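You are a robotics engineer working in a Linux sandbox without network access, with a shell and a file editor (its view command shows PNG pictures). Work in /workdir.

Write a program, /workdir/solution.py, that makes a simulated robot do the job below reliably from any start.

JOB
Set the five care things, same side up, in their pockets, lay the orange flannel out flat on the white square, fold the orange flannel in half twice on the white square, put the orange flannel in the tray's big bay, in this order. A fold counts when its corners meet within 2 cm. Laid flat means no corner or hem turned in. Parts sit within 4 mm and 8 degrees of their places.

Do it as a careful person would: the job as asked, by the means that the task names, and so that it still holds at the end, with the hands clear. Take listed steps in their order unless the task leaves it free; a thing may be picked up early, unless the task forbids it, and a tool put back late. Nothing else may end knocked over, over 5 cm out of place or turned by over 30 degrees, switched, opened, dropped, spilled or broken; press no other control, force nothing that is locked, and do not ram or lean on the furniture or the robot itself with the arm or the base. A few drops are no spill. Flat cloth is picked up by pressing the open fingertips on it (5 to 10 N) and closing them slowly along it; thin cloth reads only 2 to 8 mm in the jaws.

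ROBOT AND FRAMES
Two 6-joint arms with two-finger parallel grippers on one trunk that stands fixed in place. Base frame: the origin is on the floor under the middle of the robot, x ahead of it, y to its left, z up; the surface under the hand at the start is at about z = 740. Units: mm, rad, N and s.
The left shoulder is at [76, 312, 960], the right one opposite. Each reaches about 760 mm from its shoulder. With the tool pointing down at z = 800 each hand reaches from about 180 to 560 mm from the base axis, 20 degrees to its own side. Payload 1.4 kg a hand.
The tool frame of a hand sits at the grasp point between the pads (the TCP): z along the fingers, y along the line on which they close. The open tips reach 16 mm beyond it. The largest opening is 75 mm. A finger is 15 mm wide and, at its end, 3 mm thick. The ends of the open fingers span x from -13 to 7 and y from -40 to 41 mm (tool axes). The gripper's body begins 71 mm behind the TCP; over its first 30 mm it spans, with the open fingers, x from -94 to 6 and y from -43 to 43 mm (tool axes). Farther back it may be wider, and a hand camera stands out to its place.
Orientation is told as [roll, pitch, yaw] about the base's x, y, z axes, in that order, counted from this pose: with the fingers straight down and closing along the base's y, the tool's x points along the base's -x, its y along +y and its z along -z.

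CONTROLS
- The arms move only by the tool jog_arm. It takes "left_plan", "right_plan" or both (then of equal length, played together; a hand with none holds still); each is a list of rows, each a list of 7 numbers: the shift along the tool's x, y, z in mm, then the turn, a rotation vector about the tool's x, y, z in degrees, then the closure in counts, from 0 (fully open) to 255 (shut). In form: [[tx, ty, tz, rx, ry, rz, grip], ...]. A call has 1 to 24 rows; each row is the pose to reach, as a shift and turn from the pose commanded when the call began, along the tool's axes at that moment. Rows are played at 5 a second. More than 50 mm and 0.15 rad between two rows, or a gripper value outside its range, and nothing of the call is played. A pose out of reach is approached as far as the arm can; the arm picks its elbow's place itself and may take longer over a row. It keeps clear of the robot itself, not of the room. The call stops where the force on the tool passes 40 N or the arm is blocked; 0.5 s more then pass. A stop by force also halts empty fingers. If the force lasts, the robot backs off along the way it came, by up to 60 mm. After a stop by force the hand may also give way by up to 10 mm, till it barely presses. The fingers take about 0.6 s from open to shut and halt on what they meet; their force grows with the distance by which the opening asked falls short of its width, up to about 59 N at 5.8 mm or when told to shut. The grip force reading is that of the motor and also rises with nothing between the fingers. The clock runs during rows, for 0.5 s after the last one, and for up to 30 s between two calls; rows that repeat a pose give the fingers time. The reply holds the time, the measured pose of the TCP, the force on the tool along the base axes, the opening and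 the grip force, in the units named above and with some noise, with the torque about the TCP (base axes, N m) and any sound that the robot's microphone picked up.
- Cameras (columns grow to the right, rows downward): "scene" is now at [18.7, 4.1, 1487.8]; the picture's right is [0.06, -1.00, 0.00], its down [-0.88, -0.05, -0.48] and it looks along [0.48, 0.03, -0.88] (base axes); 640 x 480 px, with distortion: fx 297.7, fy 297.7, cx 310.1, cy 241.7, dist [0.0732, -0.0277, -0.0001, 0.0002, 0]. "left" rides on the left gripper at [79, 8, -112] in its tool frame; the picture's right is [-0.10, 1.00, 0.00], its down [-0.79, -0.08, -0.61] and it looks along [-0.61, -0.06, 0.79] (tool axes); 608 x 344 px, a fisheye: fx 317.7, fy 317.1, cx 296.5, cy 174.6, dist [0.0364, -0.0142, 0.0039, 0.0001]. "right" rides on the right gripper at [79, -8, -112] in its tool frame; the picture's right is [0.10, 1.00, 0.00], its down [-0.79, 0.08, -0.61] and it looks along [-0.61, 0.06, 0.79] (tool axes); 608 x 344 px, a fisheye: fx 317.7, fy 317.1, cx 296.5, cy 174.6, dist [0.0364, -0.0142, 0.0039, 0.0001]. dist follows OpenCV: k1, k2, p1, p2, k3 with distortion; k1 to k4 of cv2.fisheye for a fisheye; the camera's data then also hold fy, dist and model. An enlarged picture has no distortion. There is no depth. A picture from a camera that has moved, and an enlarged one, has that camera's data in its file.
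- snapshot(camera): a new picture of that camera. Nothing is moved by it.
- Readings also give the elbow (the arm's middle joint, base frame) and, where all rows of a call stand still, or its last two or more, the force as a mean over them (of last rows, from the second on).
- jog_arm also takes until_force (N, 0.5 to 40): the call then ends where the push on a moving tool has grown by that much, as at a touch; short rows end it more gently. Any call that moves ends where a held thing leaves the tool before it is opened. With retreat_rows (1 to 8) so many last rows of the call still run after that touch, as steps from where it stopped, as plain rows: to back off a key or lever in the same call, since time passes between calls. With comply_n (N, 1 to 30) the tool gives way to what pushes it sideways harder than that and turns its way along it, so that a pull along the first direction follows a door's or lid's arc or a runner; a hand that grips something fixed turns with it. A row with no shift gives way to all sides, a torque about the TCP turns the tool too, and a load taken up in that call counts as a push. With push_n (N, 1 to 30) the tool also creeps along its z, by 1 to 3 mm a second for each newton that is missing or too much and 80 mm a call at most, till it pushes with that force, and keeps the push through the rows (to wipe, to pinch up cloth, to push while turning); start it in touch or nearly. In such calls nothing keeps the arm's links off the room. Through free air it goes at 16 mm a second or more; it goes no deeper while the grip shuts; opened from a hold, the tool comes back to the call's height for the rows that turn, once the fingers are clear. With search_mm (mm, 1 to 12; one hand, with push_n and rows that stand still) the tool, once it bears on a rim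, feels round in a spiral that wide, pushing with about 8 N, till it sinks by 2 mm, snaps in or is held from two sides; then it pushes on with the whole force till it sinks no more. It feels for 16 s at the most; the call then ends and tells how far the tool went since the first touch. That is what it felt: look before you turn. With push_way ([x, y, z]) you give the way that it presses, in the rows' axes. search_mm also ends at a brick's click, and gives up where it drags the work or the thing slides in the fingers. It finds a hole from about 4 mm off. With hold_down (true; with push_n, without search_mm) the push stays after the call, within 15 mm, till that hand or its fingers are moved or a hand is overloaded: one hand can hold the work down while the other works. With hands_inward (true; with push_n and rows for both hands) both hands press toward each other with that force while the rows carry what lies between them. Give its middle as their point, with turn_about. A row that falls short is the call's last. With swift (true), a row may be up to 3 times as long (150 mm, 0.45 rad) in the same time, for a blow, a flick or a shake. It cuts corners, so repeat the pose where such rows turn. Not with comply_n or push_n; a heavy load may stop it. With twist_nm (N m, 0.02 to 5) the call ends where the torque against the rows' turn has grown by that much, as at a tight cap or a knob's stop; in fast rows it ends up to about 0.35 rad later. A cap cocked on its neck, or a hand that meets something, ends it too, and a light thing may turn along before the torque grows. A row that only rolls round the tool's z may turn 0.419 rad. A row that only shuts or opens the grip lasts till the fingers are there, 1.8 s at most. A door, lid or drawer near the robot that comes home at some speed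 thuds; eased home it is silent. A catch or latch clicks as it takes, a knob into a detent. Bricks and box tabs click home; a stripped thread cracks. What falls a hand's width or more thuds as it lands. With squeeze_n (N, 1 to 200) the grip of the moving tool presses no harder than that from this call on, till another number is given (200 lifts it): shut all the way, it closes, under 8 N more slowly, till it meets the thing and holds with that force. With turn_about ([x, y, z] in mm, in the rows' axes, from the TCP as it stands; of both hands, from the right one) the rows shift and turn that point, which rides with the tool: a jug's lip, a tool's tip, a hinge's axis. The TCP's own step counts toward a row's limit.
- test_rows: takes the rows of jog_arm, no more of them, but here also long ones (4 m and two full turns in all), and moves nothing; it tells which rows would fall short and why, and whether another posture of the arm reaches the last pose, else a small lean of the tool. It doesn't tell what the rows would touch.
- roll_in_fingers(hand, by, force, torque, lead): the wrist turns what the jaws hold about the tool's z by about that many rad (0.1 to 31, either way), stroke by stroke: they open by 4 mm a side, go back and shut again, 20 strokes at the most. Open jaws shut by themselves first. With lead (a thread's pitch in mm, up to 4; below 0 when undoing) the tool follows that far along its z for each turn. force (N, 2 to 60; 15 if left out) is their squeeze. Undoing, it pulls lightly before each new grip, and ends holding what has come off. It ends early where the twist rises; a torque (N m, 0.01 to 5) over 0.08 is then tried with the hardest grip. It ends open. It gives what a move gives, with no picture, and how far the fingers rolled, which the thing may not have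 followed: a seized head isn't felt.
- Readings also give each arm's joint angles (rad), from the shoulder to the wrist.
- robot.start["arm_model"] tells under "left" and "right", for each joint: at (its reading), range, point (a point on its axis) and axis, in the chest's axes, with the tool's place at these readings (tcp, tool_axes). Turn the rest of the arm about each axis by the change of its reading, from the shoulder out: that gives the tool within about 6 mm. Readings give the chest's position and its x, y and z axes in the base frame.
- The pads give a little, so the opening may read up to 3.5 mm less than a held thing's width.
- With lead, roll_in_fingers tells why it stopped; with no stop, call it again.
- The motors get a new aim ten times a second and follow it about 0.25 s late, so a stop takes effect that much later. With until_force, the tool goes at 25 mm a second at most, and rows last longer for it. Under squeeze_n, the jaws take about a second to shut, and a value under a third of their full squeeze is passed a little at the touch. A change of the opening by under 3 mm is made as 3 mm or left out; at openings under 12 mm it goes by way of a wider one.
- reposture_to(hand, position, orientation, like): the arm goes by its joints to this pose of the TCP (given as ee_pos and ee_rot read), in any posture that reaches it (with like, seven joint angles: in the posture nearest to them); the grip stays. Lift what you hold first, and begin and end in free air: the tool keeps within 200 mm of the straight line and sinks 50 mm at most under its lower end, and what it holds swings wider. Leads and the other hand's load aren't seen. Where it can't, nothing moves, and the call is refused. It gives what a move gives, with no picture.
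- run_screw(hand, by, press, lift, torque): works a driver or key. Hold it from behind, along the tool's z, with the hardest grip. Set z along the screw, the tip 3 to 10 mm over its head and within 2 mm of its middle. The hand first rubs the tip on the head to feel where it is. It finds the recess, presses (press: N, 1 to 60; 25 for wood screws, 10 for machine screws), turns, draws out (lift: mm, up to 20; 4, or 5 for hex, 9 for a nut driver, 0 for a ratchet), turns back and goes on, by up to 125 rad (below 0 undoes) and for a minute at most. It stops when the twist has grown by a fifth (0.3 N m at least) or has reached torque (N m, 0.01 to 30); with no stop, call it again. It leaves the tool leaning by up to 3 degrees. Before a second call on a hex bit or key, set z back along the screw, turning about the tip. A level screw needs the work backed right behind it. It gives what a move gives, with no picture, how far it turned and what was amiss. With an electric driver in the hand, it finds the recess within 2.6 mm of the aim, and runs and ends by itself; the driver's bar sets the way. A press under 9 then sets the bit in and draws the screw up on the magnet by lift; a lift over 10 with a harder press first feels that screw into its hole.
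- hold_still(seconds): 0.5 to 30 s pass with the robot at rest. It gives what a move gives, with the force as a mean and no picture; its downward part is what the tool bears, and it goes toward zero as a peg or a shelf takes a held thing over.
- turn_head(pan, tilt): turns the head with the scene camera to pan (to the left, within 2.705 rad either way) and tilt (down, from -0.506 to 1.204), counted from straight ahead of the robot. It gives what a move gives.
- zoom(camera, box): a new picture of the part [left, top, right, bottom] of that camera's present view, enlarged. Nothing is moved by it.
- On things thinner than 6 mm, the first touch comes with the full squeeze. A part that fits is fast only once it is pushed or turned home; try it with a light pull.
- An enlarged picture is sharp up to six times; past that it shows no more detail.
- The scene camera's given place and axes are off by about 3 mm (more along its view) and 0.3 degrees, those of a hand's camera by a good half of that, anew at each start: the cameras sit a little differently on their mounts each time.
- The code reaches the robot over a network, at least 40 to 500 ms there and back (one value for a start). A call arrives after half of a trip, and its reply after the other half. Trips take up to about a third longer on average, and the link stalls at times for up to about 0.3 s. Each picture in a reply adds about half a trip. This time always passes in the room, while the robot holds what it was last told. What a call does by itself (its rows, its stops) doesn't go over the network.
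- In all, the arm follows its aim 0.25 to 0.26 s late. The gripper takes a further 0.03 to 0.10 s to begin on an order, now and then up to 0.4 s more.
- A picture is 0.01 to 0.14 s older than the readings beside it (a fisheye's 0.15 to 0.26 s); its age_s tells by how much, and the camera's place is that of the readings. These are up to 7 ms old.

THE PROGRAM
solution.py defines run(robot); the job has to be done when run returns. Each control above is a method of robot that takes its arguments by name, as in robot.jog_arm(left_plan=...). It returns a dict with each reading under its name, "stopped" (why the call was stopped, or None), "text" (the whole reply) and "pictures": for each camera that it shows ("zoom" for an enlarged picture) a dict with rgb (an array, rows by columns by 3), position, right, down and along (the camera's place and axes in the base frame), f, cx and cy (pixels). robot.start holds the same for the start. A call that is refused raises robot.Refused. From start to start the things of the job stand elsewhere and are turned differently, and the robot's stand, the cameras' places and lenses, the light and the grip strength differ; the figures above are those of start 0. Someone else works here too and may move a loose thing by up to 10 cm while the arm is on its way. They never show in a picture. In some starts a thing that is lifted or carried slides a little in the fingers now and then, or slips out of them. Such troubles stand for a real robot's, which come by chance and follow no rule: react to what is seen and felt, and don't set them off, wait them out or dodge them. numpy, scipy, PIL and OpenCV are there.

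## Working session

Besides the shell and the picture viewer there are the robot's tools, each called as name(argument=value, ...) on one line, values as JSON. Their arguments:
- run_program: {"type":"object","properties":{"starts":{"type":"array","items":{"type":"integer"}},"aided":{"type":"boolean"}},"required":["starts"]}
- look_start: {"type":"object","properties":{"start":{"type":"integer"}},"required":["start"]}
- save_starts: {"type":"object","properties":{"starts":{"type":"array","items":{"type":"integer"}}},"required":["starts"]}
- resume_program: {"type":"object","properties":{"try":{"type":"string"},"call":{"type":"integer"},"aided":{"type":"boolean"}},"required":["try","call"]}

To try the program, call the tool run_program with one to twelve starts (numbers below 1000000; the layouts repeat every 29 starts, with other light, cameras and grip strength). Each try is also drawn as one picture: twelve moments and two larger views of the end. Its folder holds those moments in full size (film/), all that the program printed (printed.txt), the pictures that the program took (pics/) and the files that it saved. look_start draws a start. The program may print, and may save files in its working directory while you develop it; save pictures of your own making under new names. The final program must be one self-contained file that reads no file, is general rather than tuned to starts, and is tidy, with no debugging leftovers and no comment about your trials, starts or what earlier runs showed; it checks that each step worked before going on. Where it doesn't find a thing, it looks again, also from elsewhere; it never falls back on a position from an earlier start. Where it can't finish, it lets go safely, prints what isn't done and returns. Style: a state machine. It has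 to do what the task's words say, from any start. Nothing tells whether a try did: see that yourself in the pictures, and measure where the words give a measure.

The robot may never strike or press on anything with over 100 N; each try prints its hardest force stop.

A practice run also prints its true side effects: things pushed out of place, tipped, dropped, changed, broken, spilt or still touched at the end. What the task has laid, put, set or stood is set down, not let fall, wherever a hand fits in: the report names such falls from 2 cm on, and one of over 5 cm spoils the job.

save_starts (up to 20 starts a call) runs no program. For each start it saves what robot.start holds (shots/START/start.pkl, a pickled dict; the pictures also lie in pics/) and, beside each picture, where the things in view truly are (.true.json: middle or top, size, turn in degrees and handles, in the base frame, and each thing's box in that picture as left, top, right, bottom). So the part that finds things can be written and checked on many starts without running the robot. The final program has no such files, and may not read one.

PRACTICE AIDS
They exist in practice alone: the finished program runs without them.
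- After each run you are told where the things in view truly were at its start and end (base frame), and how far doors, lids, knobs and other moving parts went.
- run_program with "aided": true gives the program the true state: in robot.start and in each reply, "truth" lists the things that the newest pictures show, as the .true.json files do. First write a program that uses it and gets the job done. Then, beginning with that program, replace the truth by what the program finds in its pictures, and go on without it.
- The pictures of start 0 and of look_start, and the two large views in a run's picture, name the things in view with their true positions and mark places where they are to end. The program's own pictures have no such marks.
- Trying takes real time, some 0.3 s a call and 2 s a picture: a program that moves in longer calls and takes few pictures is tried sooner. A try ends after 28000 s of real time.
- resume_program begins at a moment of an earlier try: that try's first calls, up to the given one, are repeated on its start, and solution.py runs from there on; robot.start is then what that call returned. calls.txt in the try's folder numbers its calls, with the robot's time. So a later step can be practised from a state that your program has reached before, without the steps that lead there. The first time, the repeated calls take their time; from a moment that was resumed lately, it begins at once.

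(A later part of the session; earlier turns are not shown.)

View /workdir/v/o.png

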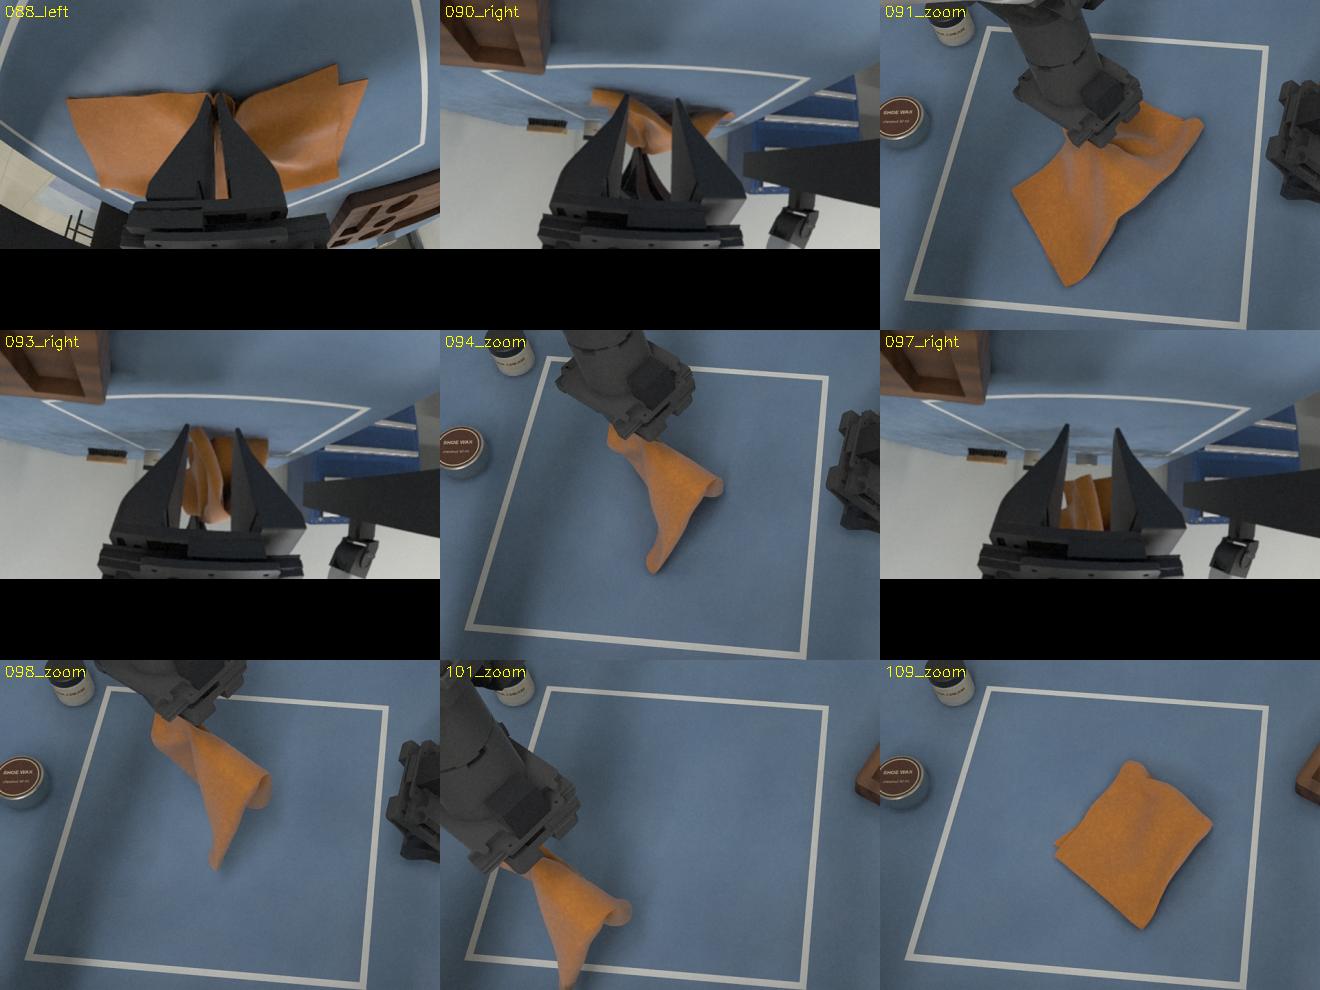

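```bash
cd /workdir; wc -l src/* dev/*.py; cat src/a_geom.py src/b_kin.py src/e_arm.py
```

```text
  108 src/a_geom.py
   63 src/b_kin.py
  153 src/c_edges.py
   57 src/d_shapes.py
  211 src/e_arm.py
    7 dev/e10.py
    4 dev/e11.py
   20 dev/e2.py
   19 dev/e3.py
   27 dev/e4.py
   21 dev/e5.py
   20 dev/e6.py
   12 dev/e7.py
   12 dev/e8.py
   12 dev/e9.py
   25 dev/exp_head.py
    2 dev/fake.py
  362 dev/logger.py
   18 dev/multi.py
   15 dev/show.py
    7 dev/t1.py
   22 dev/t10.py
   21 dev/t2.py
   17 dev/t3.py
   40 dev/t4.py
   47 dev/t5.py
   17 dev/t6.py
   30 dev/t7.py
    3 dev/t8.py
    9 dev/t9.py
   11 dev/trace.py
   20 dev/util.py
 1412 total
import math
import time

import cv2
import numpy as np
from scipy import ndimage
from scipy.optimize import least_squares
from scipy.spatial.transform import Rotation

TABLE = 740.0
UP = np.array([0.0, 0.0, 1.0])
TOOL_DOWN = np.diag([-1.0, 1.0, -1.0])


def unit(v):
    v = np.asarray(v, float)
    return v / max(np.linalg.norm(v), 1e-9)


def rot(vector):
    return cv2.Rodrigues(np.asarray(vector, float))[0]


def rotvec(matrix):
    return Rotation.from_matrix(matrix).as_rotvec()


def rot_z(angle):
    c, s = math.cos(angle), math.sin(angle)
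    return np.array([[c, -s, 0.0], [s, c, 0.0], [0.0, 0.0, 1.0]])


def pose(R, p):
    T = np.eye(4)
    T[:3, :3], T[:3, 3] = R, p
    return T


def inverse(T):
    return pose(T[:3, :3].T, -T[:3, :3].T @ T[:3, 3])


def apply(T, points):
    return np.asarray(points, float) @ T[:3, :3].T + T[:3, 3]


def wrap(angle, period=2 * math.pi):
    return (angle + period / 2) % period - period / 2


class View:
    """A picture with its camera: T takes camera axes (right, down, along) to the base frame."""

    def __init__(self, picture, T=None):
        self.picture = picture
        self.rgb = np.ascontiguousarray(picture["rgb"])
        self.f = np.array([picture["f"], picture.get("fy", picture["f"])], float)
        self.c = np.array([picture["cx"], picture["cy"]], float)
        self.model = picture.get("model")
        self.dist = np.asarray(picture.get("dist", []), float)
        if T is None:
            u, _, vt = np.linalg.svd(np.array([picture["right"], picture["down"], picture["along"]], float).T)
            T = pose(u @ vt, picture["position"])
        self.T = T

    def project(self, points, T=None):
        T = self.T if T is None else T
        q = (np.asarray(points, float) - T[:3, 3]) @ T[:3, :3]
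        if self.model == "fisheye":
            r = np.maximum(np.hypot(q[..., 0], q[..., 1]), 1e-9)
            a = np.minimum(np.arctan2(r, q[..., 2]), 1.6)
            k, s = self.dist, a * a
            n = q[..., :2] * (a * (1 + s * (k[0] + s * (k[1] + s * (k[2] + s * k[3])))) / r)[..., None]
        else:
            n = q[..., :2] / np.maximum(q[..., 2:], 1e-3)
            if self.model == "radial":
                k, s = self.dist, np.minimum((n * n).sum(-1), 2.2)
                x, y = n[..., 0], n[..., 1]
                g = 1 + s * (k[0] + s * (k[1] + s * k[4]))
                n = np.stack([x * g + 2 * k[2] * x * y + k[3] * (s + 2 * x * x),
                              y * g + k[2] * (s + 2 * y * y) + 2 * k[3] * x * y], -1)
        return n * self.f + self.c

    def rays(self, pixels):
        n = (np.asarray(pixels, float) - self.c) / self.f
        r = np.maximum(np.linalg.norm(n, axis=-1), 1e-9)
        k, a = self.dist, r.copy()
        if self.model == "fisheye":
            for _ in range(8):
                s = a * a
                a = r / (1 + s * (k[0] + s * (k[1] + s * (k[2] + s * k[3]))))
            d = np.concatenate([n * (np.sin(a) / r)[..., None], np.cos(a)[..., None]], -1)
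        else:
            if self.model == "radial":
                for _ in range(8):
                    s = a * a
                    a = r / (1 + s * (k[0] + s * (k[1] + s * k[4])))
            d = np.concatenate([n * (a / r)[..., None], np.ones_like(r)[..., None]], -1)
        return d @ self.T[:3, :3].T

    def on_plane(self, pixels, z):
        d = self.rays(pixels)
        return self.T[:3, 3] + d * ((z - self.T[2, 3]) / np.minimum(d[..., 2:], -1e-6))

    def inside(self, pixels, margin=2):
        h, w = self.rgb.shape[:2]
        return ((pixels[..., 0] >= margin) & (pixels[..., 0] <= w - 1 - margin)
                & (pixels[..., 1] >= margin) & (pixels[..., 1] <= h - 1 - margin))
class Kinematics:
    """One arm's chain of six turning joints, in the base frame."""

    def __init__(self, start, side):
        model = start["arm_model"][side]
        self.used = [i for i, axis in enumerate(model["axis"]) if np.linalg.norm(axis) > 0.5]
        u, _, vt = np.linalg.svd(np.array(start["chest axes"], float).T)
        chest = pose(u @ vt, start["chest position"])
        self.at = np.array(model["at"])[self.used]
        self.range = np.array(model["range"])[self.used]
        self.points = apply(chest, np.array(model["point"])[self.used])
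        self.axes = np.array([unit(a) for a in np.array(model["axis"])[self.used]]) @ chest[:3, :3].T
        u, _, vt = np.linalg.svd(np.array(model["tool_axes"], float).T)
        self.home = chest @ pose(u @ vt, model["tcp"])
        self.foot = self.points[0, :2]

    def chain(self, q):
        """The tool's pose, and each joint's point and axis, at the joint angles q."""
        T, points, axes = np.eye(4), [], []
        for angle, point, axis in zip(q - self.at, self.points, self.axes):
            points.append(apply(T, point))
            axes.append(T[:3, :3] @ axis)
            R = rot(axis * angle)
            T = T @ pose(R, point - R @ point)
        return T @ self.home, np.array(points), np.array(axes)

    def forward(self, q):
        return self.chain(q)[0]

    def jacobian(self, q):
        T, points, axes = self.chain(q)
        return T, np.hstack([np.cross(axes, T[:3, 3] - points), axes]).T

    def solve(self, goal, q=None):
        """Joint angles that reach the pose, or None."""
        low, high = self.range[:, 0] + 0.03, self.range[:, 1] - 0.03
        low[2] = 0.30
        if q is None:
            d = goal[:2, 3] - self.foot
            q = np.array([math.atan2(d[1], d[0]) * self.axes[0, 2], 0.7, 1.3, 1.0, 1.57, 0.0])
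        weight = np.array([1, 1, 1, 200, 200, 200.0])
        for _ in range(40):
            T, J = self.jacobian(q)
            e = np.concatenate([goal[:3, 3] - T[:3, 3], rotvec(goal[:3, :3] @ T[:3, :3].T)]) * weight
            if np.linalg.norm(e) < 0.05:
                return q
            J = J * weight[:, None]
            step = np.linalg.solve(J.T @ J + 10 * np.eye(6), J.T @ e)
            new = np.clip(q + step * min(1.0, 0.5 / np.abs(step).max()), low, high)
            if np.abs(new - q).max() < 1e-4:
                break
            q = new
        return q if np.linalg.norm(e) < 0.5 else None


def reading_pose(reply, side):
    R = Rotation.from_euler("xyz", reply[side + "_ee_rot"]).as_matrix() @ TOOL_DOWN
    return pose(R, reply[side + "_ee_pos"])


def tool_axes(yaw, tilt=0.0, lean=0.0):
    """Fingers down, turned by yaw, then pointed forward by tilt and to the left by lean."""
    return rot_z(yaw) @ rot([lean, 0, 0]) @ rot([0, -tilt, 0]) @ TOOL_DOWN
class Trouble(Exception):
    """A step could not be done."""


def counts(opening):
    return float(np.clip(255 * (1 - opening / 75.0), 0, 255))


TIP = np.array([3.0, 0.0, 16.0])


def tips_at(point, yaw, tilt=0.0):
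    """The tool's pose with the middle between the fingertips at the point."""
    R = tool_axes(yaw, tilt)
    return pose(R, np.asarray(point, float) - R @ TIP)


class Arm:
    """One arm. Its readings are off by unknown joint and mount errors, which it learns from its
    camera; all poses given to it and by it are the corrected ones."""

    SPREAD = np.array([0.03] * 6 + [7.0] * 3 + [2.0] * 3 + [0.003] * 3)
    FRICTION = np.array([0.003, 0.009, 0.012, 0.013, 0.011, 0.012])

    def __init__(self, link, side):
        self.link, self.side = link, side
        self.sign = 1 if side == "left" else -1
        self.kin = Kinematics(link.last, side)
        self.errors = np.zeros(len(self.SPREAD))
        self.sightings = []
        self.aim = self.read()
        self.mount = inverse(self.aim) @ View(link.last["pictures"][side]).T
        self.grip = counts(self.opening)

    @property
    def opening(self):
        return self.link.last[self.side + "_opening"]

    @property
    def joints(self):
        return np.array(self.link.last[self.side + "_joint angles"])[self.kin.used]

    @property
    def force(self):
        last = self.link.last
        return np.array(last.get(self.side + "_mean force", last[self.side + "_contact_force"]))

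    def read(self):
        return reading_pose(self.link.last, self.side)

    def sag(self, q):
        """How the wrist gives under the gripper's weight."""
        T, points, axes = self.kin.chain(q)
        moments = (np.cross(points[5] + 40 * T[:3, 2] - points, -UP) * axes).sum(1)
        return moments * np.array([0, 0, 0, 8e-5, 4e-5, 0])

    def correction(self, q, errors, sag=None):
        sag = self.sag(q) if sag is None else sag
        return pose(np.eye(3), errors[6:9]) @ self.kin.forward(q + errors[:6] + sag) @ inverse(self.kin.forward(q))

    @property
    def tool(self):
        return self.correction(self.joints, self.errors) @ self.read()

    def true_mount(self, errors):
        return nudged(self.mount, errors[9:])

    def picture(self):
        """A picture from the hand's camera, with its best known pose and the gripper masked."""
        view = View(self.link.call("snapshot", camera=self.side)["pictures"][self.side])
        view.joints, view.read = self.joints, view.T @ inverse(self.mount)
        view.mount = self.mount
        view.hidden = gripper_mask(view, self.opening)
        self.place(view)
        return view

    def place(self, view):
        view.tool = self.correction(view.joints, self.errors) @ view.read
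        view.T = view.tool @ self.true_mount(self.errors)

    def learn(self, view, camera, info):
        """Take in a measured camera pose (info: its weight, for shifts and turns about the tool)."""
        spread = np.linalg.inv(info + 1e-6 * np.eye(6)) * 2 + np.diag([0.7] * 3 + [0.002] * 3) ** 2
        weight = np.linalg.cholesky(np.linalg.inv(spread)).T
        self.sightings.append((view.joints, self.sag(view.joints), view.read, camera, view.tool[:3, 3], weight))
        self.sightings = self.sightings[:8] + self.sightings[8:][-14:]
        for _ in range(2):
            info, pull = np.diag(self.SPREAD ** -2), -self.errors / self.SPREAD ** 2
            for q, sag, read, camera, about, weight in self.sightings:
                tool = self.correction(q, self.errors, sag) @ read
                expected = tool @ self.true_mount(self.errors)
                step = camera @ inverse(expected)
                miss = weight @ np.concatenate([apply(step, about) - about, rotvec(step[:3, :3])])
                R, lever = tool[:3, :3], about - expected[:3, 3]
                J = np.zeros((6, len(self.errors)))
                J[:, :6] = self.kin.jacobian(q + self.errors[:6])[1]
                J[:3, 6:9], J[:3, 9:12], J[3:, 12:] = np.eye(3), R, R
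                J[:3, 12:] = np.cross(R.T, lever).T
                J = weight @ J
                trust = 1 / (1 + miss @ miss / 36) if len(self.sightings) > 3 else 1.0
                info += trust * J.T @ J
                pull += trust * J.T @ miss
            self.errors = self.errors + np.linalg.solve(info, pull)

    def joints_for(self, goal, seed=None):
        """The joint readings at which the tool truly stands at the goal, or None."""
        shifted = pose(goal[:3, :3], goal[:3, 3] - self.errors[6:9])
        q = self.kin.solve(shifted, None if seed is None else seed + self.errors[:6])
        if q is None:
            return None
        q = q - self.errors[:6] - self.sag(q)
        return q if (q > self.kin.range[:, 0] + 0.01).all() and (q < self.kin.range[:, 1] - 0.01).all() else None

    def comfortable(self, goal, bend=0.62):
        """Whether the goal is in reach with room to spare in the elbow and the wrist."""
        q = self.joints_for(goal)
        return (q is not None and q[2] > bend
                and (q[3:] > self.kin.range[3:, 0] + 0.08).all() and (q[3:] < self.kin.range[3:, 1] - 0.08).all())

    def least_tilt(self, points, yaw, most=0.85, least=0.0):
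        """The smallest tilt about the level closing line at which the fingertips reach all the points."""
        for tilt in np.arange(least, most + 0.01, 0.05):
            if all(self.comfortable(tips_at(p, yaw, tilt)) for p in points):
                return tilt
        return None

    def aim_joints(self):
        q = self.kin.solve(self.aim, self.joints)
        return self.joints if q is None else q

    def path(self, goals, step, count=None):
        """Joint readings along straight lines through the goals, about `step` mm apart."""
        q0 = self.aim_joints()
        p0 = (self.correction(q0, self.errors) @ self.aim)[:3, 3]
        rows = []
        for goal in goals:
            q1 = self.joints_for(goal)
            if q1 is None:
                q1 = self.joints_for(goal, q0)
            if q1 is None:
                raise Trouble(f"the {self.side} hand does not reach {np.round(goal[:3, 3])}")
            turns = [self.kin.forward(q0 + (q1 - q0) * s)[:3, :3] for s in np.linspace(0, 1, 5)]
            turn = 4 * max(np.linalg.norm(rotvec(a.T @ b)) for a, b in zip(turns, turns[1:]))
            n = count or max(1, math.ceil(np.linalg.norm(goal[:3, 3] - p0) / step), math.ceil(turn / min(0.13, step / 200)))
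            for s in np.arange(1, n) / n:
                q = q0 + (q1 - q0) * s
                R = (self.correction(q, self.errors) @ self.kin.forward(q))[:3, :3]
                straight = self.joints_for(pose(R, p0 + (goal[:3, 3] - p0) * s), q)
                rows.append(q if straight is None else straight)
            rows.append(q1)
            q0, p0 = q1, goal[:3, 3]
        return rows

    def poses(self, path):
        """The poses to command for a path, split where a step would be too long for one row."""
        poses, q0, T0 = [], self.aim_joints(), self.aim
        for q in path:
            T = self.kin.forward(q)
            n = max(math.ceil(np.linalg.norm(T[:3, 3] - T0[:3, 3]) / 47),
                    math.ceil(np.linalg.norm(rotvec(T0[:3, :3].T @ T[:3, :3])) / 0.14))
            poses += [self.kin.forward(q0 + (q - q0) * i / n) for i in range(1, n)] + [T]
            q0, T0 = q, T
        return poses

    def rows(self, poses, grips=None):
        grips = [self.grip] * len(poses) if grips is None else grips
        steps = [inverse(self.aim) @ T for T in poses]
        return [[round(float(v), 3) for v in (*D[:3, 3], *np.degrees(rotvec(D[:3, :3])), g)] for D, g in zip(steps, grips)]

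    def play(self, poses, grips=None, **options):
        """Command the poses; gives the reason for a stop, if any."""
        return play(self.link, {self: (poses, grips)}, **options)

    def move(self, *goals, step=40.0, rest=0, **options):
        poses = self.poses(self.path(goals, step))
        return self.play(poses + poses[-1:] * rest, **options)

    def set_opening(self, opening, rows=1, rest=1, **options):
        grips = list(np.linspace(self.grip, counts(opening), rows + 1)[1:]) + [counts(opening)] * rest
        return self.play([self.aim] * len(grips), grips, **options)


def play(link, plans, **options):
    """Play the poses and grips of one arm or of both together, in as many calls as it takes."""
    length = max(len(poses) for poses, _ in plans.values())
    for first in range(0, length, 24):
        rows, ends = {}, {}
        for arm, (poses, grips) in plans.items():
            take = [min(i, len(poses) - 1) for i in range(first, min(length, first + 24))]
            rows[arm.side + "_plan"] = arm.rows([poses[i] for i in take], grips and [grips[i] for i in take])
            ends[arm] = poses[take[-1]]
        stopped = link.call("jog_arm", **rows, **options)["stopped"]
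        for arm, end in ends.items():
            arm.aim = arm.read() if stopped or "push_n" in options else end
            arm.grip = rows[arm.side + "_plan"][-1][6]
        if stopped:
            return stopped
    return None


class Link:
    """The calls to the robot, and its newest readings."""

    def __init__(self, robot):
        self.robot, self.last = robot, robot.start

    def call(self, name, **arguments):
        reply = getattr(self.robot, name)(**arguments)
        if "left_ee_pos" in reply:
            self.last = reply
        return reply
```

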